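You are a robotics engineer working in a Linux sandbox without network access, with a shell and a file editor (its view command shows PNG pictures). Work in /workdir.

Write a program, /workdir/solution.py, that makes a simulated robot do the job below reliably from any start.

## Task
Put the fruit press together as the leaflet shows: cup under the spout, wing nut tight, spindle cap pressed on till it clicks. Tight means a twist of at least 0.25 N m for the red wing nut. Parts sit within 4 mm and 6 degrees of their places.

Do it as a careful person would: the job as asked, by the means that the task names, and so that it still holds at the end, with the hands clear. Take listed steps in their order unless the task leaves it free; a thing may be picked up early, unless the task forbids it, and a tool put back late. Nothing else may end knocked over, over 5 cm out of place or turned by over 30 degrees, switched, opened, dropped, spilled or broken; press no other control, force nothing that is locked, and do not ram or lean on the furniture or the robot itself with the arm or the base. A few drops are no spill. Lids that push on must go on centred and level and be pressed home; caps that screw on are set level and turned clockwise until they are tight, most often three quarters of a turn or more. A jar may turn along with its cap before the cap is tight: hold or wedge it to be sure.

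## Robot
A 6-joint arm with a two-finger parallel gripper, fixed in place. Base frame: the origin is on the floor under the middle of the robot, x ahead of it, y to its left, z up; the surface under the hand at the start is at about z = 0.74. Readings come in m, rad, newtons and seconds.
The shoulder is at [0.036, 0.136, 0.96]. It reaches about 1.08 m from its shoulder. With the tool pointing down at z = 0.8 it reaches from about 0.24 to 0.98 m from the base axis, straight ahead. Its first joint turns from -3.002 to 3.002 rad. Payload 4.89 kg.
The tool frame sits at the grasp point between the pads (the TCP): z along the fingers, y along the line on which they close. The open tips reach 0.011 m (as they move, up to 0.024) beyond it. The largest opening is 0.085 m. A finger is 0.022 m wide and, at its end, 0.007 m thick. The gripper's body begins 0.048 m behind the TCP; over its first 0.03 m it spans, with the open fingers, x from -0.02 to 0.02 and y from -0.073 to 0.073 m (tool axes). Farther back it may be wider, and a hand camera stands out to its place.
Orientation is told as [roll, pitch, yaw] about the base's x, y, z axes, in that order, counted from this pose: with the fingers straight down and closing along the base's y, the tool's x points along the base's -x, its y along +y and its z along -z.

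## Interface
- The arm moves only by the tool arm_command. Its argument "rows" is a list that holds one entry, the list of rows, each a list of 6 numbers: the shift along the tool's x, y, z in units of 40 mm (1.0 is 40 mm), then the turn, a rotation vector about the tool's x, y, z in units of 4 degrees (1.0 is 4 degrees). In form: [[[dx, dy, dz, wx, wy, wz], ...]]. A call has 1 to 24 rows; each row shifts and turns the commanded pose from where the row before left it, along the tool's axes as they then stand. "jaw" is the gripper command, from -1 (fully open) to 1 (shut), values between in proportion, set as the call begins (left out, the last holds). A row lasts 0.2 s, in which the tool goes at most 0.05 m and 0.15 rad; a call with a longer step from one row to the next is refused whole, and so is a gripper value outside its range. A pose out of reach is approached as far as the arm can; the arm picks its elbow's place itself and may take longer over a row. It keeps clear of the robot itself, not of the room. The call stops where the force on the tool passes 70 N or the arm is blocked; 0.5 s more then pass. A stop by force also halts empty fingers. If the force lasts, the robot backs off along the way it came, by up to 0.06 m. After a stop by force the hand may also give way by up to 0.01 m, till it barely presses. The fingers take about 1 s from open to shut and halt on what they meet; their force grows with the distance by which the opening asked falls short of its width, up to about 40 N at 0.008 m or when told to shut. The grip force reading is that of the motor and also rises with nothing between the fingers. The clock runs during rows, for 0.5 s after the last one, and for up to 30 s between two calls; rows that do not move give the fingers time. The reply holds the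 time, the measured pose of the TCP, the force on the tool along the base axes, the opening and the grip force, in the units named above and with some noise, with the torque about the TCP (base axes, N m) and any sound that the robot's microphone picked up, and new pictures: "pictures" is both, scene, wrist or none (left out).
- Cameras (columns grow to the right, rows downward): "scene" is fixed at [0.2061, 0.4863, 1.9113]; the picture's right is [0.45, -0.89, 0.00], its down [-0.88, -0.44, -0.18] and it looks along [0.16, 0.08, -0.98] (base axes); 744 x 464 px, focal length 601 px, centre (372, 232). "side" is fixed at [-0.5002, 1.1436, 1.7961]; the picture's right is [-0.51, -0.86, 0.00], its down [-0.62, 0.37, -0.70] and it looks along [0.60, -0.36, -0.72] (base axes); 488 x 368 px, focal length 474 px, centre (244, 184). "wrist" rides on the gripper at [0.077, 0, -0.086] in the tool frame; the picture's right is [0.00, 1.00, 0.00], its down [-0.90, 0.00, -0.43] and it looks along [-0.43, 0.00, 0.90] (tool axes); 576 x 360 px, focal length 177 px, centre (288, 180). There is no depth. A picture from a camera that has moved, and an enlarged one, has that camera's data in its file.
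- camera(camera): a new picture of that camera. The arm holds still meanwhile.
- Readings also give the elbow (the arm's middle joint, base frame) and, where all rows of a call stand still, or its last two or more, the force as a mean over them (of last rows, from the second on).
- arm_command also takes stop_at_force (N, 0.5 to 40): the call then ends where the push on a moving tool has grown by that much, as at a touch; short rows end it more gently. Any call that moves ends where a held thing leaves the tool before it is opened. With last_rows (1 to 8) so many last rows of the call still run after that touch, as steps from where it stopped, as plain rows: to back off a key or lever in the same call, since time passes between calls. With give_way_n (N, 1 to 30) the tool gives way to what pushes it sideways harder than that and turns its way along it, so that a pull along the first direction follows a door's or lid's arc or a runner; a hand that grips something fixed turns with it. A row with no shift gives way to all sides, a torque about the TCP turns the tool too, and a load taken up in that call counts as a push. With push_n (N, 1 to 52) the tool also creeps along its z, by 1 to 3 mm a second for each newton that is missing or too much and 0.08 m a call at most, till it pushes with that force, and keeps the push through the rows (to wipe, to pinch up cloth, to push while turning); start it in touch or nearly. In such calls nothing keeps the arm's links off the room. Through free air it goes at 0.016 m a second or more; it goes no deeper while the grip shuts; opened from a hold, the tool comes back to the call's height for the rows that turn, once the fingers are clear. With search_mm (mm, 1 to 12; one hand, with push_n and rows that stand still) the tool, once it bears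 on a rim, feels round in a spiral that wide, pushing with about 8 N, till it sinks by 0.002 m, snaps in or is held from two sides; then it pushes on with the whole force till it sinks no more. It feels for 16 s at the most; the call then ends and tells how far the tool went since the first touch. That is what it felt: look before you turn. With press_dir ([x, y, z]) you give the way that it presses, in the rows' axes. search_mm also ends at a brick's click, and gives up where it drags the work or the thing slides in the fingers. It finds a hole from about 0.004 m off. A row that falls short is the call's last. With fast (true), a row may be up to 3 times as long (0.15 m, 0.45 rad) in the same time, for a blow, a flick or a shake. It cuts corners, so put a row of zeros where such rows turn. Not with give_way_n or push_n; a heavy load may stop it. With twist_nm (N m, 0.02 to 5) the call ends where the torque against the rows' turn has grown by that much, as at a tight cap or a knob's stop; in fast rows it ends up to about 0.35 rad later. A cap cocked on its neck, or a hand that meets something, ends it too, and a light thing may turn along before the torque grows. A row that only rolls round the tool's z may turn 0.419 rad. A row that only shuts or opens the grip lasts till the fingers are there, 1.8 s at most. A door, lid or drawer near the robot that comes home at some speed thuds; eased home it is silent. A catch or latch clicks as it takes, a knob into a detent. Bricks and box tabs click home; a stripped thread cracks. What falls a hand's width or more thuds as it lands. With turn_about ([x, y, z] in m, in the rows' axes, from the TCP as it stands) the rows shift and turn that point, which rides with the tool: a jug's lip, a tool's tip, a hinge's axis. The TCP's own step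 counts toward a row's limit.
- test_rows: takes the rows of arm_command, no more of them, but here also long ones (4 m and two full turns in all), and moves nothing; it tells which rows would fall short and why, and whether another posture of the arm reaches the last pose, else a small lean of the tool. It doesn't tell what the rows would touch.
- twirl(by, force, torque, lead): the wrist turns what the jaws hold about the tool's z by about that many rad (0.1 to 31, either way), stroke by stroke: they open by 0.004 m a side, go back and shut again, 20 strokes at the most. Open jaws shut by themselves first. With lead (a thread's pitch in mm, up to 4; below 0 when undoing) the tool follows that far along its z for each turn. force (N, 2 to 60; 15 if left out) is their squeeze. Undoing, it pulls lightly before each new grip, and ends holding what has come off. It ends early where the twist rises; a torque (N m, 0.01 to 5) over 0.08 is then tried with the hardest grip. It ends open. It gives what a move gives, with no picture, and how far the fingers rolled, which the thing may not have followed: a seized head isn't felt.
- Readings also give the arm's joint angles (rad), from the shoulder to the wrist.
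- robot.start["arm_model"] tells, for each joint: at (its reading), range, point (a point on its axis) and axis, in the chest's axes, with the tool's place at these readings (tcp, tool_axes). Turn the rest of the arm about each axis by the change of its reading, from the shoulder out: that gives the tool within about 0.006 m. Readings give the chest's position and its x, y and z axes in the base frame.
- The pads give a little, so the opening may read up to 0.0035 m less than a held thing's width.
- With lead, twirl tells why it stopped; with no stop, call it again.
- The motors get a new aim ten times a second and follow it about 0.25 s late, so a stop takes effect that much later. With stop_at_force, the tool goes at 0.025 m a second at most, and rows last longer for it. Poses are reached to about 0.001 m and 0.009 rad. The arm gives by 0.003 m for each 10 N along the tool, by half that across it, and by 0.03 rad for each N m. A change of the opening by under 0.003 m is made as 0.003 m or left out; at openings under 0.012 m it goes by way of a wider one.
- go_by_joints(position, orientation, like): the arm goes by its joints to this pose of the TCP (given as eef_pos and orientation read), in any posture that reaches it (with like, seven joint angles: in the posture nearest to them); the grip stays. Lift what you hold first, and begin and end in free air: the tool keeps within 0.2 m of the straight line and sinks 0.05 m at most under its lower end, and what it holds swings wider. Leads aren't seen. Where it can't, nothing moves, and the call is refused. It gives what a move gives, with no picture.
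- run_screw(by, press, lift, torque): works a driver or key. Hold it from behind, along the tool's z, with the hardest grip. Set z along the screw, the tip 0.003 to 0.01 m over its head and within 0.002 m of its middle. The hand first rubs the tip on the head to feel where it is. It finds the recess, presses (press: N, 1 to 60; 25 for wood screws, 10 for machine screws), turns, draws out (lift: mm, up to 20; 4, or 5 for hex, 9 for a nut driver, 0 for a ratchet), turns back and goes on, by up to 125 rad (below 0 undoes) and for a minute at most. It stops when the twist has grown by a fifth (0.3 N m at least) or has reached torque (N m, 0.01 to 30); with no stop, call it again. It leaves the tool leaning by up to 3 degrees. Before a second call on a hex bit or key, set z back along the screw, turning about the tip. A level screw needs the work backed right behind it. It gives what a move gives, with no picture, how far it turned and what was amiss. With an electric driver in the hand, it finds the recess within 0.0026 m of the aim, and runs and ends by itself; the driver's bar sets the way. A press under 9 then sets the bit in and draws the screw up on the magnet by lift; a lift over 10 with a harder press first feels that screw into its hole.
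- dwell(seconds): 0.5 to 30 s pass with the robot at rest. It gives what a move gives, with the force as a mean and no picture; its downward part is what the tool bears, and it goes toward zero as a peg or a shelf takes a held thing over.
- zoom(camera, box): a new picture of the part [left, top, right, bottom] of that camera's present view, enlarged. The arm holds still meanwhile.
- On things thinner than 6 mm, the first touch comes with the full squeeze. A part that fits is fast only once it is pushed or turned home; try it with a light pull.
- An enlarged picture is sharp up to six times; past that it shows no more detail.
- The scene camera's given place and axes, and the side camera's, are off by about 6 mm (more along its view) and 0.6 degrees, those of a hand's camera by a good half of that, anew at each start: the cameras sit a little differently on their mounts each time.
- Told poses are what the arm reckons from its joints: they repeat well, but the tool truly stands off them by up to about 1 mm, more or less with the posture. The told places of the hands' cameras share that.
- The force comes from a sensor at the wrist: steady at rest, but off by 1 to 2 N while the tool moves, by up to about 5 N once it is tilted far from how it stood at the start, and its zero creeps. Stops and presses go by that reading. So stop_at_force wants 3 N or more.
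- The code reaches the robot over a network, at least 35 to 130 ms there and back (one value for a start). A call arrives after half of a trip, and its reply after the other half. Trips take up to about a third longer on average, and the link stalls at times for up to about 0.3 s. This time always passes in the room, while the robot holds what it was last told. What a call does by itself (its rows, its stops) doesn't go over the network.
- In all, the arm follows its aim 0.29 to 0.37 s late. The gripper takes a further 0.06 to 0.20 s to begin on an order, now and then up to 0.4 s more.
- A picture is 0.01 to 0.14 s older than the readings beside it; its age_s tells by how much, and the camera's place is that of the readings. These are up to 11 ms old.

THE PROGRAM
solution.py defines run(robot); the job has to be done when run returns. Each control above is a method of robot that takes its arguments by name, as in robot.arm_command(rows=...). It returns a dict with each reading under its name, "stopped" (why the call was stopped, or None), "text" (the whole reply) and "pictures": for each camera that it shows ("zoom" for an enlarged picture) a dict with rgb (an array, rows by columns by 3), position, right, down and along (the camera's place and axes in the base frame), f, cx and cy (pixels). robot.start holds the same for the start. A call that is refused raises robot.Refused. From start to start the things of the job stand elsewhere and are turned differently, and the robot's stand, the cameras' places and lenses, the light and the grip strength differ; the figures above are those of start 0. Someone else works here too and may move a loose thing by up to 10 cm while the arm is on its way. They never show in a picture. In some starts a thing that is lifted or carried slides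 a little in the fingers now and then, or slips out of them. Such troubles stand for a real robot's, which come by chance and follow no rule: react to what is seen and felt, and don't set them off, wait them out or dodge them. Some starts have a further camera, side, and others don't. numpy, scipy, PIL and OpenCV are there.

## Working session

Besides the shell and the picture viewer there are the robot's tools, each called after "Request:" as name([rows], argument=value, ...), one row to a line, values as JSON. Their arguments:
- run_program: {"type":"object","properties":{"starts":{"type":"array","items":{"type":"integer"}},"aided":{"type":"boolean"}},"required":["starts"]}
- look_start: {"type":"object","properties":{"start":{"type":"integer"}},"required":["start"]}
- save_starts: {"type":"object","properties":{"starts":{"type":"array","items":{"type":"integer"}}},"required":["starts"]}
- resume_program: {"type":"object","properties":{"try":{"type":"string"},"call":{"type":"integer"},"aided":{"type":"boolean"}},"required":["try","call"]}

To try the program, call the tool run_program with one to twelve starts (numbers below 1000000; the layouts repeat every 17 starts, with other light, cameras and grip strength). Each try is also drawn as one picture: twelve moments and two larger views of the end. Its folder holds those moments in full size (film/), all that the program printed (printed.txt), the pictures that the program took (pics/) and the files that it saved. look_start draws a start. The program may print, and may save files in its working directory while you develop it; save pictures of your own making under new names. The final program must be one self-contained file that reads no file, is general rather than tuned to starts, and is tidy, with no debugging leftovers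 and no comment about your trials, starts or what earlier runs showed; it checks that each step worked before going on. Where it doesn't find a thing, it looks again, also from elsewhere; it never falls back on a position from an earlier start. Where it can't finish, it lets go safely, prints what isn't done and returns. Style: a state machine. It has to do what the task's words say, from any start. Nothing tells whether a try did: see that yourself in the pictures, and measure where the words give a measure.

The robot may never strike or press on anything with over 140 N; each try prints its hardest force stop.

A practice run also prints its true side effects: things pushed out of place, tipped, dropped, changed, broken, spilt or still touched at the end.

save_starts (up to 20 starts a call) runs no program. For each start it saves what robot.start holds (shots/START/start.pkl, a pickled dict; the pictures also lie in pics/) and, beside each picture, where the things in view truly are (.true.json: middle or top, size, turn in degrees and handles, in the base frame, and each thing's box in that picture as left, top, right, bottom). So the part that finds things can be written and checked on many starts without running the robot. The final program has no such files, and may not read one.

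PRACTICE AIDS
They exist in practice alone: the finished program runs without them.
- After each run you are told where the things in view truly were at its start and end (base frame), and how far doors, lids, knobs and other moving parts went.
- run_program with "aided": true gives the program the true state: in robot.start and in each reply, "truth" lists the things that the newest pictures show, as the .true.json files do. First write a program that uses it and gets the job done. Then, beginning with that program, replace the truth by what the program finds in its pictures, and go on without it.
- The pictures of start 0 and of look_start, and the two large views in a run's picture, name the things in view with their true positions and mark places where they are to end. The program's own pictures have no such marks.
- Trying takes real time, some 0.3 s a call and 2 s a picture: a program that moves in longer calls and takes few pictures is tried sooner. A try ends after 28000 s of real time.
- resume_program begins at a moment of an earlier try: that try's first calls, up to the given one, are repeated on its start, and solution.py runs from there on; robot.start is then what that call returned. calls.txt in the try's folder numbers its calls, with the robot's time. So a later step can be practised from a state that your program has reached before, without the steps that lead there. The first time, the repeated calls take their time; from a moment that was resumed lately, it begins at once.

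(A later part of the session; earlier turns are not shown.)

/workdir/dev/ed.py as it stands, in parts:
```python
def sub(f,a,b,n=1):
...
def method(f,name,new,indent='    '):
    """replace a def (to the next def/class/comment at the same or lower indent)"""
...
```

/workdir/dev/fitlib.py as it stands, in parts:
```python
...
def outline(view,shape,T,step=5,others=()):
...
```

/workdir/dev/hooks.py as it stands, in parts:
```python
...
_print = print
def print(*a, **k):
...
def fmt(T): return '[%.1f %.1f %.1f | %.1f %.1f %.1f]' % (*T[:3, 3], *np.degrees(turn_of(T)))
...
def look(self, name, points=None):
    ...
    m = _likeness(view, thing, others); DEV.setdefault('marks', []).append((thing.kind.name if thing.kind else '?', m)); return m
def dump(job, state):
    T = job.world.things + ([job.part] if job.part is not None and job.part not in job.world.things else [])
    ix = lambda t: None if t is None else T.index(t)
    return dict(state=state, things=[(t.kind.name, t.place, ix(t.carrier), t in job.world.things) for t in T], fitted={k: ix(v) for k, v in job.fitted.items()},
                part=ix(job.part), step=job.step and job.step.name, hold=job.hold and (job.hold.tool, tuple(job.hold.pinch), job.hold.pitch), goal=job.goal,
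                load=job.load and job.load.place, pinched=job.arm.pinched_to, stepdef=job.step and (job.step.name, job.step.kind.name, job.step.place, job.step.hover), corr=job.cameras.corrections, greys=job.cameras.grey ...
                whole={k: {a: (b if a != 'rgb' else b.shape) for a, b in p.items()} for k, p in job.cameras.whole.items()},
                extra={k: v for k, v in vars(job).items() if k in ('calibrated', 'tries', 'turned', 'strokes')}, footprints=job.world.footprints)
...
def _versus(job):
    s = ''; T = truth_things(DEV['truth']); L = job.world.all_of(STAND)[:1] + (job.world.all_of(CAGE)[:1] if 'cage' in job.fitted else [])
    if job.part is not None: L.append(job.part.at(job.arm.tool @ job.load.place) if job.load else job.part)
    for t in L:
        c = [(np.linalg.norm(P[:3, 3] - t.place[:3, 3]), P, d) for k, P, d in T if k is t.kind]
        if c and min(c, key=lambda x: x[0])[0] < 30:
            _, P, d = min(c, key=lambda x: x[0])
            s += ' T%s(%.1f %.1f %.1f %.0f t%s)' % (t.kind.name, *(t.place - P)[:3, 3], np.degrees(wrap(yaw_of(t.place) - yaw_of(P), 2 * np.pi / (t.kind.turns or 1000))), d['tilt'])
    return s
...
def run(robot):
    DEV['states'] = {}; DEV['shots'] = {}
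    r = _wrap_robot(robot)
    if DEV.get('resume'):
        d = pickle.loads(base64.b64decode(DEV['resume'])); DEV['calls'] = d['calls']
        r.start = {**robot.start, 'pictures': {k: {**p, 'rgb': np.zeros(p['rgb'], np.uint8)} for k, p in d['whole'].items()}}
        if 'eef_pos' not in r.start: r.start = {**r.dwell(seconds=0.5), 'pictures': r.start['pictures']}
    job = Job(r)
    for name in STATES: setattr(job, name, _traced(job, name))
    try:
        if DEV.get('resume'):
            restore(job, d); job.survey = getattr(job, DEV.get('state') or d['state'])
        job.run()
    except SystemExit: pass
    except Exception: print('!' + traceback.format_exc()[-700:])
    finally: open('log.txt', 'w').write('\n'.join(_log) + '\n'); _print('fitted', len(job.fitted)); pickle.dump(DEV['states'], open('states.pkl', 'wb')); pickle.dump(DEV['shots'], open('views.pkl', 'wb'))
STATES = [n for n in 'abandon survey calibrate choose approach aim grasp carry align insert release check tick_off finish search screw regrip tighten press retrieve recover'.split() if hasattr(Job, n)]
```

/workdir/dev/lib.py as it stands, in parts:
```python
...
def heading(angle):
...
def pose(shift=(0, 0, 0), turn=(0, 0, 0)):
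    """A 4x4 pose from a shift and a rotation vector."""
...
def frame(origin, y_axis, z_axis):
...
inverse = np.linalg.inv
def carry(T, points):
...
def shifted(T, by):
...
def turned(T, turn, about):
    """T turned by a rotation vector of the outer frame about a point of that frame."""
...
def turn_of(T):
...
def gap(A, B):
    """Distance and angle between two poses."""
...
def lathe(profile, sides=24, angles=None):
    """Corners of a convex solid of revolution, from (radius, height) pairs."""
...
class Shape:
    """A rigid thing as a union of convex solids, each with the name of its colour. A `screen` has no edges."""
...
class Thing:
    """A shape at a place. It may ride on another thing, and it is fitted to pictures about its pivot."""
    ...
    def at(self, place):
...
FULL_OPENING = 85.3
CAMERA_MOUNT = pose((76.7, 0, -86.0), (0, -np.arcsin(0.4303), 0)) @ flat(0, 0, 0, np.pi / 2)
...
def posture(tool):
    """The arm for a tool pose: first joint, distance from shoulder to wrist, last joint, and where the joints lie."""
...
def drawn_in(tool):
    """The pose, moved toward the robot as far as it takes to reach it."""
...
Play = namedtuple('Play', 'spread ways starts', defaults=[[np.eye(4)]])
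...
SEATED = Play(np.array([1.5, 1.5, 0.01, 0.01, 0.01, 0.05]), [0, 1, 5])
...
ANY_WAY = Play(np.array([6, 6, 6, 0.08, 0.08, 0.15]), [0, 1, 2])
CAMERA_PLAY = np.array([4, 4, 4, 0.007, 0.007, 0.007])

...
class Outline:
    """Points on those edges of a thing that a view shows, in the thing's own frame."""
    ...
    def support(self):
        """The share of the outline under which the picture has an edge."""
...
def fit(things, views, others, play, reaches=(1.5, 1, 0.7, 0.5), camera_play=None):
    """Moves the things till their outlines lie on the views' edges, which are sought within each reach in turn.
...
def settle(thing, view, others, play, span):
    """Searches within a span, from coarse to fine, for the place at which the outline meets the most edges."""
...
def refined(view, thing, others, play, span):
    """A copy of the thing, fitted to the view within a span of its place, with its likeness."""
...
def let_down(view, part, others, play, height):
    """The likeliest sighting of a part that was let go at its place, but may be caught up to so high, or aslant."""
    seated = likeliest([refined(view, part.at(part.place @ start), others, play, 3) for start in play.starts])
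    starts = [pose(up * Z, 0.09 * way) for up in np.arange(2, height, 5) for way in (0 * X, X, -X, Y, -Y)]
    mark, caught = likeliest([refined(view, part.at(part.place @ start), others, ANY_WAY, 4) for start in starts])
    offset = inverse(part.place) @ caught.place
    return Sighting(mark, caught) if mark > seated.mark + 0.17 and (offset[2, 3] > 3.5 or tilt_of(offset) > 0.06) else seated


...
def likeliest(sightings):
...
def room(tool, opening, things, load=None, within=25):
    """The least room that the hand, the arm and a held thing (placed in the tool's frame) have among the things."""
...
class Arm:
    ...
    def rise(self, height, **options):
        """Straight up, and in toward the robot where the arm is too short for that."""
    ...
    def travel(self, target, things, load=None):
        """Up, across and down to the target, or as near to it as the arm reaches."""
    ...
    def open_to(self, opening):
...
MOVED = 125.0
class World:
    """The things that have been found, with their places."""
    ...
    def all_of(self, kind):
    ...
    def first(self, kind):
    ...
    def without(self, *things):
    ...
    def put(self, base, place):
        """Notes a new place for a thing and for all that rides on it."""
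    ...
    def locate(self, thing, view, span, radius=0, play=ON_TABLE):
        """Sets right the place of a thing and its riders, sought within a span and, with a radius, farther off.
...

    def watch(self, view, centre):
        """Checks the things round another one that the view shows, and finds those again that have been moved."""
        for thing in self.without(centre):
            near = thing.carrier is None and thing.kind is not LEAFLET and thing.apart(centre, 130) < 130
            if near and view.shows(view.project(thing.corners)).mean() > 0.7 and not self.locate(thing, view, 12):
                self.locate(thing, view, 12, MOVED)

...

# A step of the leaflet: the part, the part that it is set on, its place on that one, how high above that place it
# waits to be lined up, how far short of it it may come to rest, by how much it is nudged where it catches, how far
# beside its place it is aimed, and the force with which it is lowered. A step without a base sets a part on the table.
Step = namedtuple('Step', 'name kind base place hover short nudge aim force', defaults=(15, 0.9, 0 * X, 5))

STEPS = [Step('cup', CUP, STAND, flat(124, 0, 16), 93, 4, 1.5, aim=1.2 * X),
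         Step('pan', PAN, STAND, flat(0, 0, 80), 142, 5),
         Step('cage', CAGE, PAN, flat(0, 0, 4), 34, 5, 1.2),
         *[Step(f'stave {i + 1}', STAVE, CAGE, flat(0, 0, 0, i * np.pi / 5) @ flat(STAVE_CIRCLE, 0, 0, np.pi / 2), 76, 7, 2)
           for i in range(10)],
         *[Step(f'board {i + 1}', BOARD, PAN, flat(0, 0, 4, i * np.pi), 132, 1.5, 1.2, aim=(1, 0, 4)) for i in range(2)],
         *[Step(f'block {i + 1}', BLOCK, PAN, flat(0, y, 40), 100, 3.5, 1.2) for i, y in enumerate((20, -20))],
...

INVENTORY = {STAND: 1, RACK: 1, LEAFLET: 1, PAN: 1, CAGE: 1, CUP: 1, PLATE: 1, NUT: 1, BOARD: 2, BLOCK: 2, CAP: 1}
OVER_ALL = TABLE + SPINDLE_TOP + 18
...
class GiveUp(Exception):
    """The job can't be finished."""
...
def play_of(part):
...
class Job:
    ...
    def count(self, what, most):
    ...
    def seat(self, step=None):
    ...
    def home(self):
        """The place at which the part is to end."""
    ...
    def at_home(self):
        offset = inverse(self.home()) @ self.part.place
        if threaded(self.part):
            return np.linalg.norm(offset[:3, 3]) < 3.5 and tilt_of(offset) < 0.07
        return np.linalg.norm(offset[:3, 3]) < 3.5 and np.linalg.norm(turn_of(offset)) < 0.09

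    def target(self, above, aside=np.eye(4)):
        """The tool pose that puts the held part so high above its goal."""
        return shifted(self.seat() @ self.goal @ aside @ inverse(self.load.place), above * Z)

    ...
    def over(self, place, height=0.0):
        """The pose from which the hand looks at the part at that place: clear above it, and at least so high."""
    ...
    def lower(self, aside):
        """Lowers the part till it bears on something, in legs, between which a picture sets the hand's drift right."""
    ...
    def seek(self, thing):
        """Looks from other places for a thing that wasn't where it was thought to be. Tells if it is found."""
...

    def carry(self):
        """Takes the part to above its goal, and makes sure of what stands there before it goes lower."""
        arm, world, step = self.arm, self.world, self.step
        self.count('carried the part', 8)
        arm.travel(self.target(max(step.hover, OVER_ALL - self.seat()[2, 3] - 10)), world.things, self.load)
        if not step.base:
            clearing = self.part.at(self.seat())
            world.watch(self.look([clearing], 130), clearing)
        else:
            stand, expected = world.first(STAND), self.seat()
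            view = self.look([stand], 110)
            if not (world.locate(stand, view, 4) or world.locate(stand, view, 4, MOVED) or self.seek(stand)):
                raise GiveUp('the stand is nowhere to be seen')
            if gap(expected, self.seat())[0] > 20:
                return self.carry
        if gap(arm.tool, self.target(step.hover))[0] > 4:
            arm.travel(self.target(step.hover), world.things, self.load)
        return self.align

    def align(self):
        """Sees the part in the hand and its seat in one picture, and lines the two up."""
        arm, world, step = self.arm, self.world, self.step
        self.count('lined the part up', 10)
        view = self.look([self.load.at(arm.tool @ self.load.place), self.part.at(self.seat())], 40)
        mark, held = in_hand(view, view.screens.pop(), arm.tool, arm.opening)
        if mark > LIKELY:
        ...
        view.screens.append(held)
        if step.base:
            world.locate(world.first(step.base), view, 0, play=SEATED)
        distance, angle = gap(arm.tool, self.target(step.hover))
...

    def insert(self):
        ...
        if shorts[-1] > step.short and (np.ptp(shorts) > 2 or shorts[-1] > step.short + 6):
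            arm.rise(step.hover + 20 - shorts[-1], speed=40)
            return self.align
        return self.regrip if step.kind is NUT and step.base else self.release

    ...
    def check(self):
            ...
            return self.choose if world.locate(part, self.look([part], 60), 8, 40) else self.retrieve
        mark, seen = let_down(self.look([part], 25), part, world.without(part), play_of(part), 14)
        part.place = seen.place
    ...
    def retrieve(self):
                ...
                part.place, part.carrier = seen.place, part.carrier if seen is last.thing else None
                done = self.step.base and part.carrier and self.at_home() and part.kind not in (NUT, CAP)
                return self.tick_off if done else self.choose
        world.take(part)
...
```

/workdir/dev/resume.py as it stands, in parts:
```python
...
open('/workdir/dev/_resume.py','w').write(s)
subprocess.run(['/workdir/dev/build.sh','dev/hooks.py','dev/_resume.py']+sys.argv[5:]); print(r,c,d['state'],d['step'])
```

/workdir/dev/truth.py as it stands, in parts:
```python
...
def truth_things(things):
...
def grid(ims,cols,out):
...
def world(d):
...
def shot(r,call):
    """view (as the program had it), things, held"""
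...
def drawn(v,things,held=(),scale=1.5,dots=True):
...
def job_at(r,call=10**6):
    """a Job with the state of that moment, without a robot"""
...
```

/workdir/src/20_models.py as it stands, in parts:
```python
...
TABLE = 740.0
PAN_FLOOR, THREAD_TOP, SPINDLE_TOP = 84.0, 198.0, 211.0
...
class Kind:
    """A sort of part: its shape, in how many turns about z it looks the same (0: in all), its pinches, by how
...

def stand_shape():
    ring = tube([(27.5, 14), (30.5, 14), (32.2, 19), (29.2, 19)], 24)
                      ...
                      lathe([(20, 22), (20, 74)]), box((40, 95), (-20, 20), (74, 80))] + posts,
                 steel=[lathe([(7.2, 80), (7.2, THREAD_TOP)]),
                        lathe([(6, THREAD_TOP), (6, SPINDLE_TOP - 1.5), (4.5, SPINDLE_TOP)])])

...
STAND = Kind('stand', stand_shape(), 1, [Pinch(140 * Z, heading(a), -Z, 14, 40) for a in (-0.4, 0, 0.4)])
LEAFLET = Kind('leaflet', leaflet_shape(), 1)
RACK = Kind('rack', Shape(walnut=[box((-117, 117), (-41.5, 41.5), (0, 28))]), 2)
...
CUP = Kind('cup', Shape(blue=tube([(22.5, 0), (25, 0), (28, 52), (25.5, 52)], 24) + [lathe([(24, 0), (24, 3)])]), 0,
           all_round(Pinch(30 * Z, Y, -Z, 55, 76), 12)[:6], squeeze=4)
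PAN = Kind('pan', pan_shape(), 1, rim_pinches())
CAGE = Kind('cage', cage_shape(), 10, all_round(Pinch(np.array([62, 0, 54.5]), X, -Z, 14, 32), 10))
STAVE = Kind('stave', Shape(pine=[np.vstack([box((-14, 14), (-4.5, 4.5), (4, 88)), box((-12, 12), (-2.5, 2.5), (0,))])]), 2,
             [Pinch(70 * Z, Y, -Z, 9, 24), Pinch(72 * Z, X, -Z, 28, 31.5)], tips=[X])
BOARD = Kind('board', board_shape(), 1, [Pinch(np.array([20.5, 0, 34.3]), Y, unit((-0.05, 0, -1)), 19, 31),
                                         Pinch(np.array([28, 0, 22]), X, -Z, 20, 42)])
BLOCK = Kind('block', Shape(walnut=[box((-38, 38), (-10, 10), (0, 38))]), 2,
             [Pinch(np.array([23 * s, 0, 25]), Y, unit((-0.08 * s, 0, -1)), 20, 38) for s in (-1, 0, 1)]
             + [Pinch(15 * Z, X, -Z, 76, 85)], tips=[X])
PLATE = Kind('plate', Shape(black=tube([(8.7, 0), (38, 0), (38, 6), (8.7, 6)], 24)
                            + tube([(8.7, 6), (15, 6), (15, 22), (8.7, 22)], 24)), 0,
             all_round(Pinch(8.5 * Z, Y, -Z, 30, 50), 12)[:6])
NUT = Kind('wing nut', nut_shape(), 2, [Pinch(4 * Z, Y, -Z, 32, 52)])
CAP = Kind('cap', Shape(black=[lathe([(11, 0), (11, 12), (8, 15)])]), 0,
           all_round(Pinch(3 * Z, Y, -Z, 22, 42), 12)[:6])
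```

```bash
cd /workdir && python3 dev/sm.py '017*'; for r in runs/017*; do echo $r; tail -1 $r/calls.txt | cut -c1-150; ls $r/pics/*.png | wc -l; grep -o 'cpu[0-9.]*' $r/log.txt | tr -d 'cpu' | paste -sd+ | bc; done; grep -E 'cpu' runs/017_start0/log.txt | awk '{for(i=1;i<=NF;i++){if($i ~ /^[A-Z_]{3,}$/)s=$i; if($i ~ /^cpu/){t[s]+=substr($i,4);n[s]++}}}END{for(k in t)print k,n[k],t[k]}'; sed -n 60,100p runs/017_start0/calls.txt | cut -c1-120
```

```text
017_start0: cup@18 -0,(0.89); pan@40 a86,0,(0.65); cage@68 1,(0.43); s3@86 2,(0.77); s4@110 1,(0.78); s2@132 1,(0.84); s5@152 1,(0.82); s1@172 0,(0.82); s6@193 2,(0.79); s10@213 1,(0.81); s7@233 1,(0.80 -3 1 -0 -0 0 -1); s9@253 0,(0.85 4 -2 4 -1 -1 -0)<retrieve@273>1,(0.80); s8@295 1,(0.80); board 1@315 -4,(0.49); board 2@339 62,62,61,62,62,62,61,62,-3,(0.64); block 1@377 1,(0.79); block 2@400 1,(0.84); plate@421 1,(0.72); wing nut@440 aigcl18,20,21,21,23,26,31,19,22,ll19,21,21,21,22,25,18,19,23,ll17,21,22,19,21,24,28,19,21,ll20,24,22,20,21,24,28,20,22,ll18,21,20,20,21,24,28,19,23,ll<abandon@562> Giving up: lined the part up too often.<finish@568> 

017_start1: cup@15 -1,(0.93); pan@37 -1,(0.57); cage@60 -1,(0.43); s3@78 -1,(0.79); s4@100 -2,(0.78); s2@124 -1,(0.82); s5@145 -0,(0.82); s1@166 -1,(0.80); s6@187 -0,(0.77); s10@210 -1,(0.82); s7@231 -0,(0.80); s9@252 -1,(0.82); s8@273 -0,(0.86); board 1@294 -5,(0.71); board 2@322 aigcl61,61,1,(0.53 -0 0 7 0 7 0)<retrieve@349><abandon@351> Giving up: the board lies where the hand can't take it.<finish@351> 

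017_start6: cup@15 0,(0.79); pan@37 40,42,18,11,13,14,15,18,17,19,19,1,(0.54); cage@81 aial2,(0.35); s3@109 1,(0.73 3 -0 -0 -0 -0 -0); s4@133 1,(0.66); s2@155 0,(0.76); s5@176 4,(0.79); s1@196 0,(0.71); s6@216 0,(0.76); s10@237 1,(0.74); s7@257 2,(0.77); s9@278 1,(0.53); stave 8@298 aigcl7,(0.76 -12 -0 8 -0 4 -1)<retrieve@318><abandon@320> Giving up: the stave lies where the hand can't take it.<finish@320> 

017_start9: cup@15 aigc<recover@25><retrieve@26>-0,(0.92); pan@50 -0,(0.72); cage@73 0,(0.51); s4@91 0,(0.74); s5@111 1,(0.85); s3@131 0,(0.84); s6@152 -0,(0.82); s2@173 -1,(0.88); s7@194 -0,(0.81); s1@214 -0,(0.86); s8@235 -0,(0.85); s10@256 0,(0.83); s9@277 0,(0.84); board 1@297 aigc<recover@307><retrieve@307><survey@314>aiaaigcl61,61,7,9,8,9,-4,(0.61)<survey@393><survey@427><survey@461><survey@495><survey@529><abandon@529> Giving up: searched the table too often.<finish@529> 

runs/017_start0
570 1183.6 s arm_command
150
runs/017_start1
353 754.6 s arm_command
110
runs/017_start6
322 658.2 s arm_command
97
runs/017_start9
531 1171.5 s arm_command
220
ABANDON 1 0.1
RELEASE 19 0.4
GRASP 20 0
CHOOSE 21 2.5
CALIBRATE 1 6.6
RETRIEVE 1 4.2
CARRY 20 16
AIM 20 2.7
APPROACH 21 11.5
CHECK 19 18.3
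INSERT 24 3.1
ALIGN 30 26.4
SURVEY 1 27.3
FINISH 1 0.1
60 155.6 s arm_command
61 161.0 s arm_command
62 161.2 s camera
63 166.7 s arm_command
64 166.8 s camera
65 170.0 s arm_command
66 171.4 s arm_command
67 173.8 s arm_command
68 173.9 s zoom
69 176.1 s arm_command
70 180.6 s arm_command
71 180.7 s zoom
72 184.0 s arm_command
73 184.1 s zoom
74 185.6 s arm_command
75 188.0 s arm_command
76 190.2 s arm_command
77 192.0 s arm_command
78 196.4 s arm_command
79 196.6 s zoom
80 198.5 s arm_command
81 198.7 s zoom
82 203.2 s arm_command
83 208.2 s arm_command
84 209.4 s arm_command
85 211.2 s arm_command
86 211.4 s zoom
87 214.5 s arm_command
88 217.8 s arm_command
89 217.9 s zoom
90 219.8 s arm_command
91 220.0 s zoom
92 221.5 s arm_command
93 224.0 s arm_command
94 225.7 s arm_command
95 227.5 s arm_command
96 233.3 s arm_command
97 233.5 s zoom
98 241.2 s arm_command
99 242.5 s arm_command
100 242.6 s zoombash: bc: command not found
bash: bc: command not found
bash: bc: command not found
bash: bc: command not found
```

```bash
cd /workdir/dev && grep -E 'plate (CHECK|CARRY|ALIGN)|nut (CARRY|ALIGN)|board 1 (CARRY|ALIGN)' ../runs/017_start0/log.txt | cut -c1-260 | head -12; python3 ov.py 017_start0 308,415,435,436,449 3 1 nodots 2>&1 | tail -3; cat ov.py
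```

```text
board 1 CARRY #324-327 cpu0.4 stand:0.58 dstand[-1.0 1.4 0.0 | -0.0 0.0 -0.5] Tstand(2.2 0.9 -0.3 -1 t0) Tcage(1.7 2.6 -0.2 -1 t0) Tboard(1.0 0.0 0.9 -0 t1)
board 1 ALIGN #327-329 cpu1.9 pan:0.52 slide[-0.8 -0.3 0.5 | 0.1 0.3 0.8] Tstand(2.2 0.9 -0.3 -1 t0) Tcage(1.2 1.4 -0.2 -1 t0) Tboard(1.2 1.4 0.8 -1 t1)
plate CARRY #430-432 cpu0.3 stand:0.50 dstand[-0.4 -0.0 0.0 | -0.0 0.0 -0.1] Tstand(1.4 0.7 -0.3 -1 t0) Tcage(1.9 1.7 -0.2 -1 t0)
plate ALIGN #432-434 cpu1.9 stand:0.36 dstand[-0.1 0.2 0.0 | 0.1 0.0 -0.2] slide[0.5 -0.3 -0.6 | -0.0 0.0 0.1] Tstand(1.5 0.9 -0.3 -1 t0) Tcage(2.0 1.8 -0.2 -1 t0)
plate CHECK #439-440 cpu1.0 plate:0.74,0.73,0.72,0.72 dplate[0.1 -0.6 -0.0 | 0.3 -0.5 -0.0] Tstand(1.5 0.9 -0.3 -1 t0) Tcage(2.0 1.8 -0.2 -1 t0)
wing nut CARRY #449-452 cpu0.3 stand:0.53 dstand[1.8 1.2 -0.0 | 0.0 -0.0 0.3] Tstand(1.4 0.7 -0.3 -1 t0) Tcage(1.9 1.6 -0.2 -1 t0)
wing nut ALIGN #452-454 cpu0.5 stand:0.04 slide[0.4 -0.4 -1.1 | -0.1 0.0 0.0] Tstand(1.4 0.7 -0.3 -1 t0) Tcage(1.9 1.6 -0.2 -1 t0)
wing nut ALIGN #472-474 cpu0.5 stand:0.03 slide[-0.3 -0.0 0.3 | -0.1 0.3 0.0] Tstand(1.4 0.7 -0.3 -1 t0) Tcage(1.9 1.6 -0.2 -1 t0)
wing nut ALIGN #474-476 cpu0.6 stand:0.00 slide[0.2 -0.0 -0.4 | -0.0 0.4 -0.0] Tstand(1.4 0.7 -0.3 -1 t0) Tcage(1.9 1.6 -0.2 -1 t0)
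wing nut ALIGN #494-496 cpu0.8 stand:0.03 slide[-0.3 -0.0 0.3 | -0.1 0.2 -0.0] Tstand(1.4 0.7 -0.3 -1 t0) Tcage(1.9 1.6 -0.2 -1 t0)
wing nut ALIGN #496-498 cpu0.6 stand:0.00 slide[0.1 -0.0 -0.0 | -0.0 -0.3 0.0] Tstand(1.4 0.7 -0.3 -1 t0) Tcage(1.9 1.6 -0.2 -1 t0)
wing nut ALIGN #516-518 cpu0.8 stand:0.00 slide[-0.2 -0.0 0.1 | -0.1 0.5 -0.0] Tstand(1.4 0.7 -0.3 -1 t0) Tcage(1.9 1.6 -0.2 -1 t0)
    d=pickle.load(open(rundir(r)+'/views.pkl','rb'))[call]
      ~~~~~~~~~~~~~~~~~~~~~~~~~~~~~~~~~~~~~~~~~~~~~~^^^^^^
KeyError: 435
# usage: ov.py run first last|call,call,.. [cols] [scale] [nodots]
from truth import *
r=sys.argv[1]; C=sorted(pickle.load(open(rundir(r)+'/views.pkl','rb')))
if '-' in sys.argv[2]: a,b=map(int,sys.argv[2].split('-')); C=[c for c in C if a<=c<=b]
else: C=[int(c) for c in sys.argv[2].split(',')]
cols=int(sys.argv[3]) if len(sys.argv)>3 else 3; sc=float(sys.argv[4]) if len(sys.argv)>4 else 1.0
ims=[]
for c in C:
    v,T,H=shot(r,c); im=drawn(v,T,H,1.5*max(1,sc),len(sys.argv)<=5); k=sc*576/im.shape[1]; im=cv2.resize(im,None,fx=k,fy=k,interpolation=cv2.INTER_AREA)
    cv2.putText(im,'%d %s'%(c,v.d['name']),(4,14),0,.5,(0,255,255),1); ims.append(im)
grid(ims,cols,'/workdir/pics/m1.png')
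```

```bash
cd /workdir/dev && python3 ov.py 017_start0 326,328,440,451,433,453 3 1 nodots 2>&1 | tail -3
```

```text
    d=pickle.load(open(rundir(r)+'/views.pkl','rb'))[call]
      ~~~~~~~~~~~~~~~~~~~~~~~~~~~~~~~~~~~~~~~~~~~~~~^^^^^^
KeyError: 326
```

View /workdir/pics/m1.png

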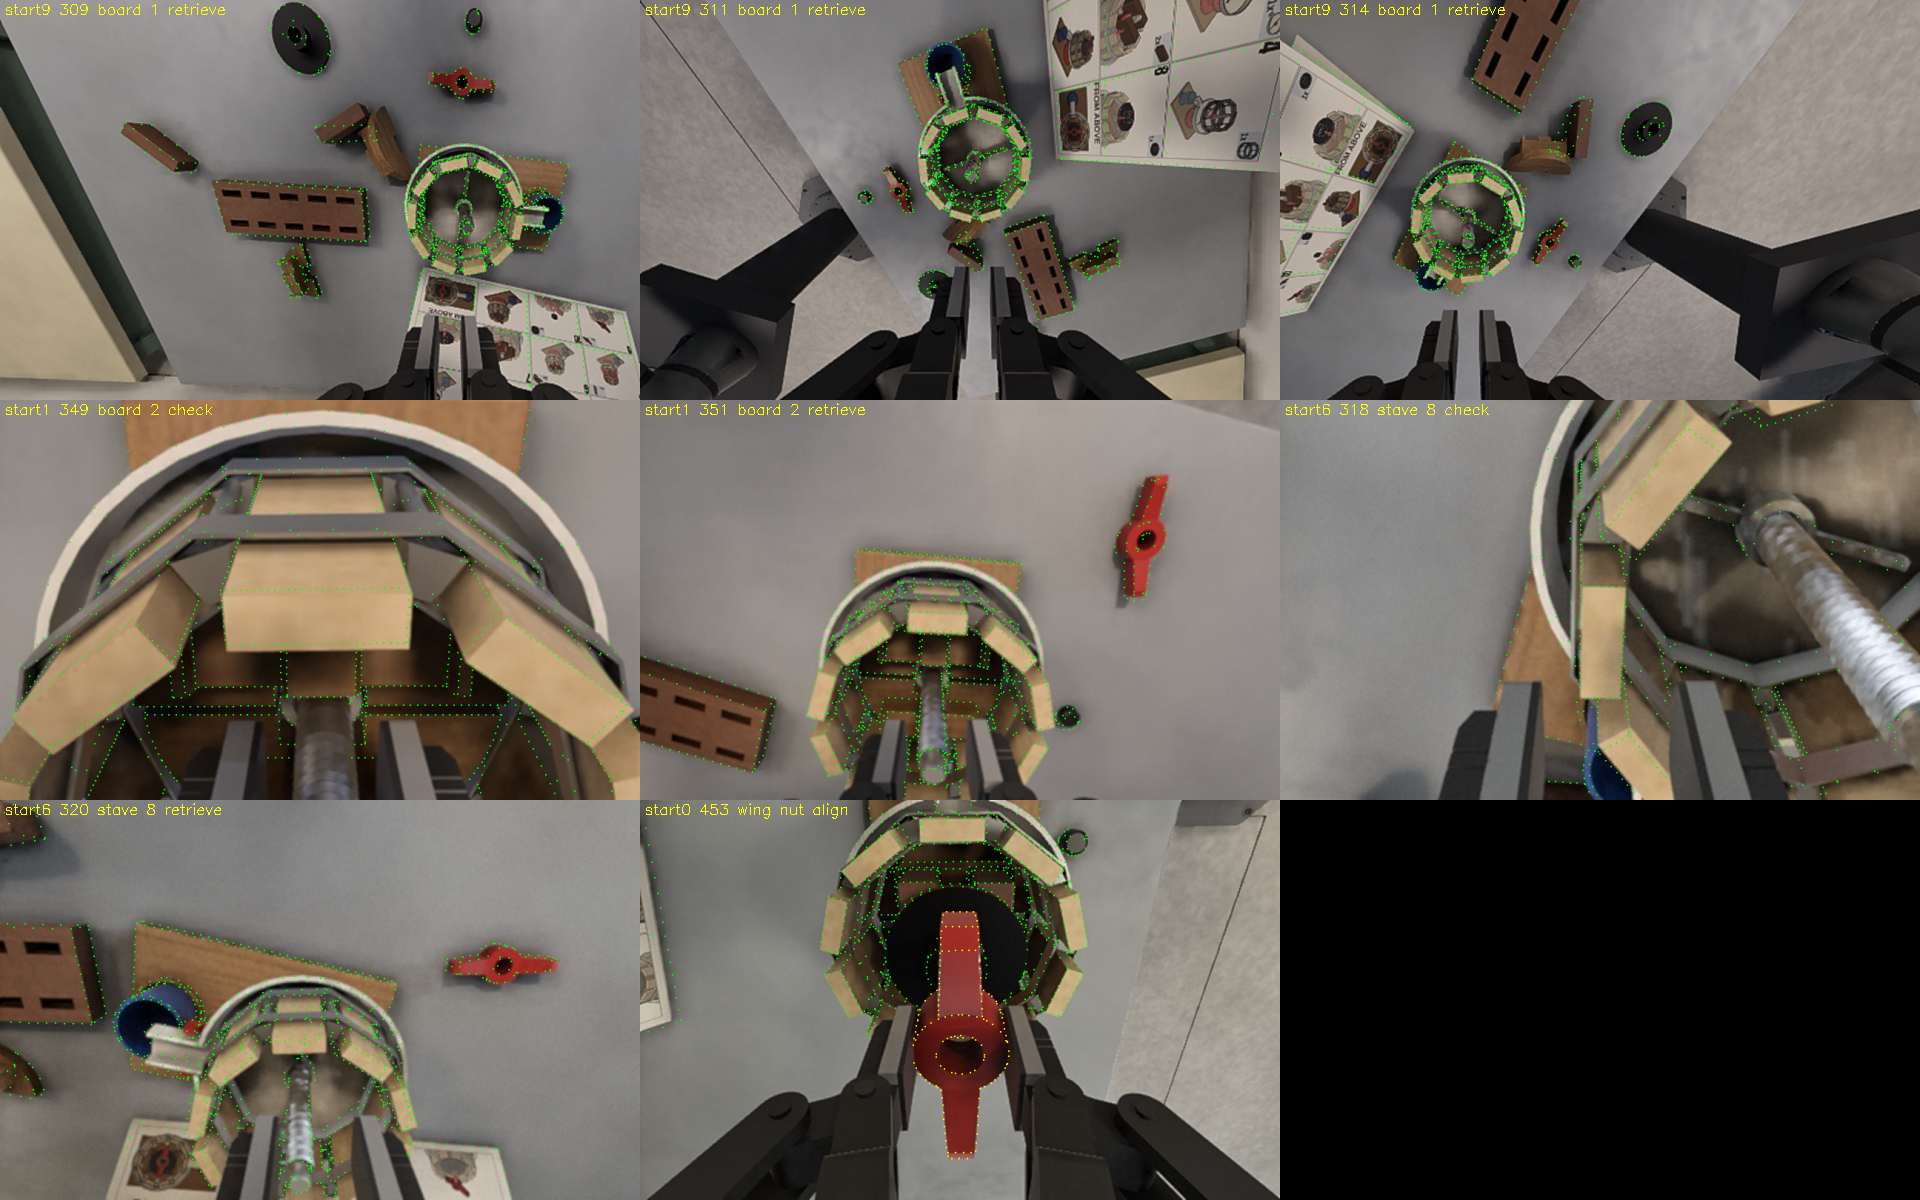

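```bash
cd /workdir/dev && grep -A3 -E 'stave 8 GRASP' ../runs/017_start6/log.txt | cut -c1-250; grep -B6 -E 'stave 8 CHECK' ../runs/017_start6/log.txt | cut -c1-250; cat > k2.py <<'E'
from truth import *
v,T,H=shot('017_start6',318)
j=job_at('017_start6',317); home=j.home() if hasattr(j,'home') else None
print(home[:3,3])
for k,P in truth_things(v.d['truth']):
    if k in (STAVE,CAGE,STAND) and np.linalg.norm((P-home)[:2,3])<70: print(k.name,(inverse(home)@P)[:3,3])
print([(t['tilt'],np.round(t['foot_top_z'],4)) for t in v.d['truth'] if t['name']=='stave'])
part=j.part.at(home); others=j.world.without(j.part)
s=refined(v,part,others,SEATED,3); print(s.mark,(inverse(home)@s.thing.place)[:3,3])
ims=[drawn(v,[s.thing],[],1.5),drawn(v,[part],[],1.5)]
v,T,H=shot('017_start9',314); im=cv2.resize(v.rgb[:,:,::-1].astype(np.uint8)[100:290,80:300],None,fx=2.8,fy=2.8,interpolation=cv2.INTER_CUBIC); ims.append(im)
v,T,H=shot('017_start0',440); ims.append(drawn(v,[],[],1.5))
grid(ims,2,'/workdir/pics/m1.png')
E
python3 k2.py
```

```text
stave 8 GRASP #303-307 cpu0.0
stave 8 CARRY #307-310 cpu0.4 stand:0.48 dstand[1.2 0.1 0.0 | 0.0 0.0 -0.5] Tstand(-0.1 -2.0 0.0 0 t0) Tcage(0.6 -1.5 -0.2 -1 t0) Tstave(0.1 -1.9 0.3 -0 t1)
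stave 8 ALIGN #310-312 cpu0.5 cage:0.39 dcage[-0.3 0.5 -0.0 | -0.1 0.0 0.4] slide[-0.1 0.0 0.1 | 0.0 -1.5 -0.0] Tstand(-0.1 -2.0 0.0 0 t0) Tcage(0.5 -0.9 -0.2 -1 t0) Tstave(2.3 -2.5 0.5 0 t2)
   #313 t628.0 stop_at_force=5.00 z216.6 F [-0.2, -0.4, 0.3] M [-0.05, 0.02, -0.01] w8.8/29N 
   #315 t632.9 stop_at_force=5.00 z184.9 F [-0.2, -0.3, -0.1] M [-0.03, -0.04, -0.01] w8.8/29N stopped in row 21: touch STOP
   short 6.8 [0.0 0.0 0.0 | 0.0 0.0 0.0]
stave 8 INSERT #312-315 cpu0.1 Tstand(-0.1 -2.0 0.0 0 t0) Tcage(1.5 -1.9 -0.2 1 t0) Tstave(2.1 -1.3 0.3 0 t1)
   #316 t634.2 jaw=0.43 z184.9 F [-0.3, -0.4, -0.2] M [0.08, -0.01, 0.0] w24.0/0N 
stave 8 RELEASE #315-317 cpu0.0
   check 0.76 [-11.8 -0.4 7.6 | -0.4 3.6 -0.7]
stave 8 CHECK #317-318 cpu1.0 stave:0.76,0.75,0.72,0.70 dstave[-11.8 -0.4 7.6 | -0.4 3.6 -0.7] Tstand(-0.1 -2.0 0.0 0 t0) Tcage(1.5 -1.9 -0.2 1 t0) Tstave(-7.4 4.2 7.1 1 t0)
[415.32 621.47 823.48]
stand [ -1.05  60.06 -83.8 ]
cage [-2.32 62.64  0.19]
stave [-40.17  13.07   0.44]
stave [32.43 11.21  0.46]
stave [-3.38  0.64  0.51]
[(0, array([0.82, 0.91])), (0, array([0.82, 0.91])), (0, array([0.82, 0.91])), (0, array([0.82, 0.91])), (0, array([0.82, 0.91])), (0, array([0.82, 0.91])), (0, array([0.82, 0.91])), (0, array([0.82, 0.91])), (0, array([0.82, 0.91])), (0, array([0.82, 0.91]))]
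0.5002432902114435 [-2.09  0.11 -0.  ]
```

View /workdir/pics/m1.png

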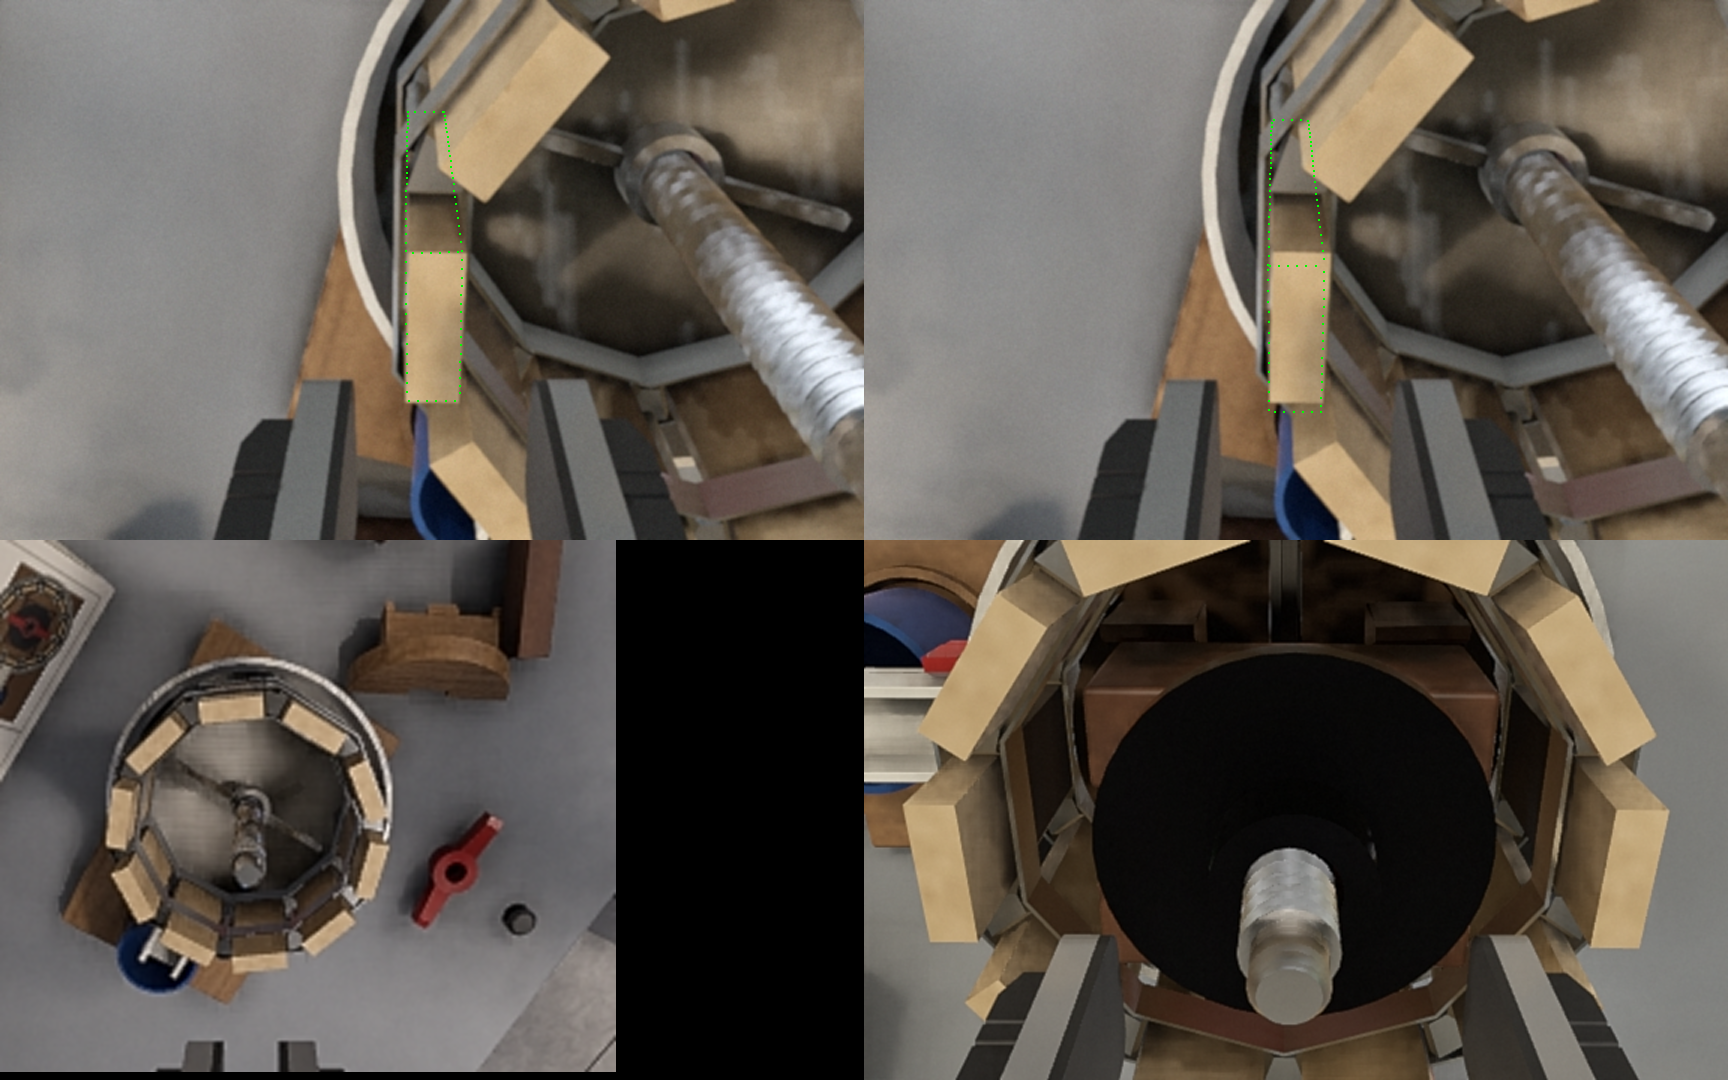

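```bash
cd /workdir/dev && cat ed.py && cat > _e.py <<'E'
from ed import *
sub(M,'''def stand_shape():''','''def spindle():
    return [lathe([(7.2, 80), (7.2, THREAD_TOP)]), lathe([(6, THREAD_TOP), (6, SPINDLE_TOP - 1.5), (4.5, SPINDLE_TOP)])]


def stand_shape():''')
sub(M,'''                 steel=[lathe([(7.2, 80), (7.2, THREAD_TOP)]),
                        lathe([(6, THREAD_TOP), (6, SPINDLE_TOP - 1.5), (4.5, SPINDLE_TOP)])])''','''                 steel=spindle())''')
sub(M,'''LEAFLET = Kind(''','''SPINDLE = Shape(steel=[np.minimum(solid, np.inf).clip((-9, -9, THREAD_TOP - 10)) for solid in spindle()])
LEAFLET = Kind(''')
sub(M,'np.minimum(solid, np.inf).clip((-9, -9, THREAD_TOP - 10))','np.maximum(solid, (-9, -9, THREAD_TOP - 10))')
sub(M,'SPINDLE = Shape','SPINDLE_END = Shape')
sub(V,'''CAMERA_PLAY =''','''UPRIGHT = Play(np.array([3, 3, 0.01, 1e-4, 1e-4, 1e-4]), [0, 1, 5])
CAMERA_PLAY =''')
sub(V,'''    seated = likeliest([refined(view, part.at(part.place @ start), others, play, 3) for start in play.starts])
''','''    seated = likeliest([refined(view, part.at(part.place @ start), others, play, 4) for start in play.starts])
    if not height:
        return seated
''')
method(P,'vantage','''def lifted_clear(tool, opening, things, load=None):
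    """The pose, drawn within reach and lifted till it is clear of the things."""
    while room(drawn_in(tool), opening, things, load) < 20 and tool[2, 3] < TABLE + 460:
        tool = shifted(tool, 20 * Z)
    return drawn_in(tool)


def vantage(point, height, roll, things):
    """A clear tool pose over a point, at least so high, with the wrist at about that roll."""
    level = frame((*point[:2], height), np.cross(Z, heading(np.arctan2(point[1], point[0]))), -Z)
    return lifted_clear(turned(level, (posture(level).roll - roll) * Z, level[:3, 3]), FULL_OPENING, things)


def sighting_pose(tool, point):
    """The pose, shifted sideways till the camera sees the point along the fingers, and so past what they hold."""
    away = point - carry(tool, CAMERA_MOUNT[:3, 3])
    return shifted(tool, away - tool[:3, 2] * away[2] / tool[2, 2])
''',indent='')
sub(W,'''    def watch(self''','''    def centre(self, view):
        """Sets the stand right by the end of its spindle, and the cage on it by its own outline."""
        stand = self.first(STAND)
        end, riders = Thing(SPINDLE_END, stand.place), self.riders(stand)
        settle(end, view, riders, UPRIGHT, 3)
        fit([end], [view], riders, UPRIGHT)
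        if Outline(view, end, riders).support() > 0.45:
            self.put(stand, shifted(stand.place, end.middle - carry(stand.place, SPINDLE_END.middle)))
        for cage in (rider for rider in riders if rider.kind is CAGE):
            self.locate(cage, view, 2, play=SEATED)

    def watch(self''')
sub(J,'''# A step of the leaflet: the part, the part that it is set on, its place on that one, how high above that place it
# waits to be lined up, how far short of it it may come to rest, by how much it is nudged where it catches, how far
# beside its place it is aimed, and the force with which it is lowered. A step without a base sets a part on the table.
Step = namedtuple('Step', 'name kind base place hover short nudge aim force', defaults=(15, 0.9, 0 * X, 5))
''','''# A step of the leaflet: the part, the part that it is set on, its place on that one, how high above that place it
# waits to be lined up, how far short of it it may come to rest, by how much it is nudged where it catches, how far
# beside its place it is aimed, the slant of its way down, and the force with which it is lowered. A step without a
# base sets a part on the table.
Step = namedtuple('Step', 'name kind base place hover short nudge aim slant force', defaults=(15, 0.9, 0 * X, 0 * X, 5))
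''')
sub(J,"132, 1.5, 1.2, aim=(1, 0, 4)) for i","132, -1.5, aim=(0.6, 0, 4), slant=-0.03 * X)\n           for i")
sub(J,'''INVENTORY = {''','''ROUND_SPINDLE = PAN, BOARD, BLOCK, PLATE, NUT, CAP
INVENTORY = {''')
sub(J,'''        return np.linalg.norm(offset[:3, 3]) < 3.5 and np.linalg.norm(turn_of(offset)) < 0.09''',
'''        return np.linalg.norm(offset[:3, 3]) < (5.5 if self.part.kind is STAVE else 3.5) and np.linalg.norm(turn_of(offset)) < 0.09''')
sub(J,'''        return shifted(self.seat() @ self.goal @ aside @ inverse(self.load.place), above * Z)''',
'''        return shifted(self.seat() @ self.goal @ aside @ pose(above * self.step.slant) @ inverse(self.load.place), above * Z)''')
method(J,'carry','''    def carry(self):
        """Takes the part to above its goal, and makes sure of what stands there before it goes lower."""
        arm, world, step = self.arm, self.world, self.step
        self.count('carried the part', 10)
        stand, expected = world.first(STAND), self.seat()
        above = self.target(max(step.hover, OVER_ALL - expected[2, 3] - 10))
        if step.base and step.kind in ROUND_SPINDLE:
            above = lifted_clear(sighting_pose(above, carry(stand.place, SPINDLE_TOP * Z)), arm.opening, world.things, self.load)
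        arm.travel(above, world.things, self.load)
        if not step.base:
            clearing = self.part.at(expected)
            world.watch(self.look([clearing], 130), clearing)
        else:
            view = self.look([stand], 110)
            if not (world.locate(stand, view, 4) or world.locate(stand, view, 4, MOVED) or self.seek(stand)):
                raise GiveUp('the stand is nowhere to be seen')
            if gap(expected, self.seat())[0] > 20:
                return self.carry
            if step.kind in ROUND_SPINDLE:
                world.centre(self.look([stand], 0))
        if gap(arm.tool, self.target(step.hover))[0] > 4:
            arm.travel(self.target(step.hover), world.things, self.load)
        return self.align
''')
sub(J,'''        if step.base:
            world.locate(world.first(step.base), view, 0, play=SEATED)''','''        if step.base and step.kind not in ROUND_SPINDLE:
            world.locate(world.first(step.base), view, 0, play=SEATED)''')
sub(J,'''            arm.rise(step.hover + 20 - shorts[-1], speed=40)
            return self.align''','''            arm.rise(step.hover + 20 - shorts[-1], speed=40)
            return self.carry''')
sub(J,"self.count('lined the part up', 10)","self.count('lined the part up', 20)")
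sub(J,"play_of(part), 14)","play_of(part), 14 * (part.kind is not STAVE))")
sub(J,'''                done = self.step.base and part.carrier and self.at_home() and part.kind not in (NUT, CAP)
                return self.tick_off if done else self.choose''','''                offset = (part.place - self.home())[:3, 3]
                if not (self.step.base and part.carrier) or part.kind is NUT or np.linalg.norm(offset[:2]) > 15:
                    return self.choose
                if self.at_home():
                    return self.press if part.kind is CAP else self.tick_off
                pinch = carry(inverse(self.home()) @ part.place, self.hold.pinch.tip) - self.hold.pinch.tip
                part.place = shifted(self.home(), pinch[2] * Z)
                arm.open_to(self.hold.pinch.opening)
                arm.travel(self.over(part.place), others)
                return self.grasp''')
E
python3 _e.py && cd .. && python3 - <<'E'
s=open('dev/hooks.py').read()
s=s.replace("_print('fitted', len(job.fitted));","import resource; _print('fitted', len(job.fitted), 'rss', resource.getrusage(resource.RUSAGE_SELF).ru_maxrss // 1024);")
s=s.replace("def dump(job, state):","""_centre = World.centre
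def centre(self, view):
    st = self.first(STAND); p0 = st.place; _centre(self, view); end = Thing(SPINDLE_END, st.place)
    print('   centre %.2f' % Outline(view, end, self.riders(st)).support(), fmt(inverse(p0) @ st.place))
World.centre = centre
def dump(job, state):""")
s=s.replace("job.world.all_of(CAGE)[:1] if 'cage' in job.fitted else [])","job.world.all_of(CAGE)[:1] if 'cage' in job.fitted else []) + (job.world.all_of(PAN)[:1] if 'pan' in job.fitted and job.step.kind is BOARD else [])")
open('dev/hooks.py','w').write(s)
open('dev/x_mid.py','w').write("STEPS[:] = [s for s in STEPS if s.kind not in (CUP, STAVE)]\n")
E
dev/build.sh dev/hooks.py dev/x_mid.py && python3 -c "import solution"; cat dev/build.sh
```

```text
def sub(f,a,b,n=1):
    f='/workdir/'+f; s=open(f).read(); assert s.count(a)>=1,(f,a); open(f,'w').write(s.replace(a,b) if n==0 else s.replace(a,b,n))
def method(f,name,new,indent='    '):
    """replace a def (to the next def/class/comment at the same or lower indent)"""
    import re
    f='/workdir/'+f; s=open(f).read(); a=s.index('\n'+indent+'def '+name+'(')+1
    m=re.search(r'\n\n+(?=%s(def |@|# )|class |def |# |[A-Z_]+ = )'%indent if indent else r'\n\n+(?=\S)',s[a:]); b=a+m.start() if m else len(s.rstrip('\n'))
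    open(f,'w').write(s[:a]+new.strip('\n')+s[b:] if new.strip() else s[:a].rstrip('\n')+s[b:])
G,M,R,V,P,A,W,J=['src/%s.py'%n for n in '10_geometry 20_models 30_robot_model 40_vision 50_planning 60_arm 65_world 70_job'.split()]
#!/bin/bash
# usage: dev/build.sh [extra dev files...]  -> solution.py (and dev/lib.py without the extras)
cd /workdir
python3 - "$@" <<'P'
import sys,glob
parts=[open(f).read().strip('\n') for f in sorted(glob.glob('src/*.py'))]
lib='\n\n\n'.join(parts)+'\n'
open('dev/lib.py','w').write(lib)
open('solution.py','w').write(lib+''.join('\n\n'+open(f).read() for f in sys.argv[1:]))
P
python3 -m py_compile solution.py
```

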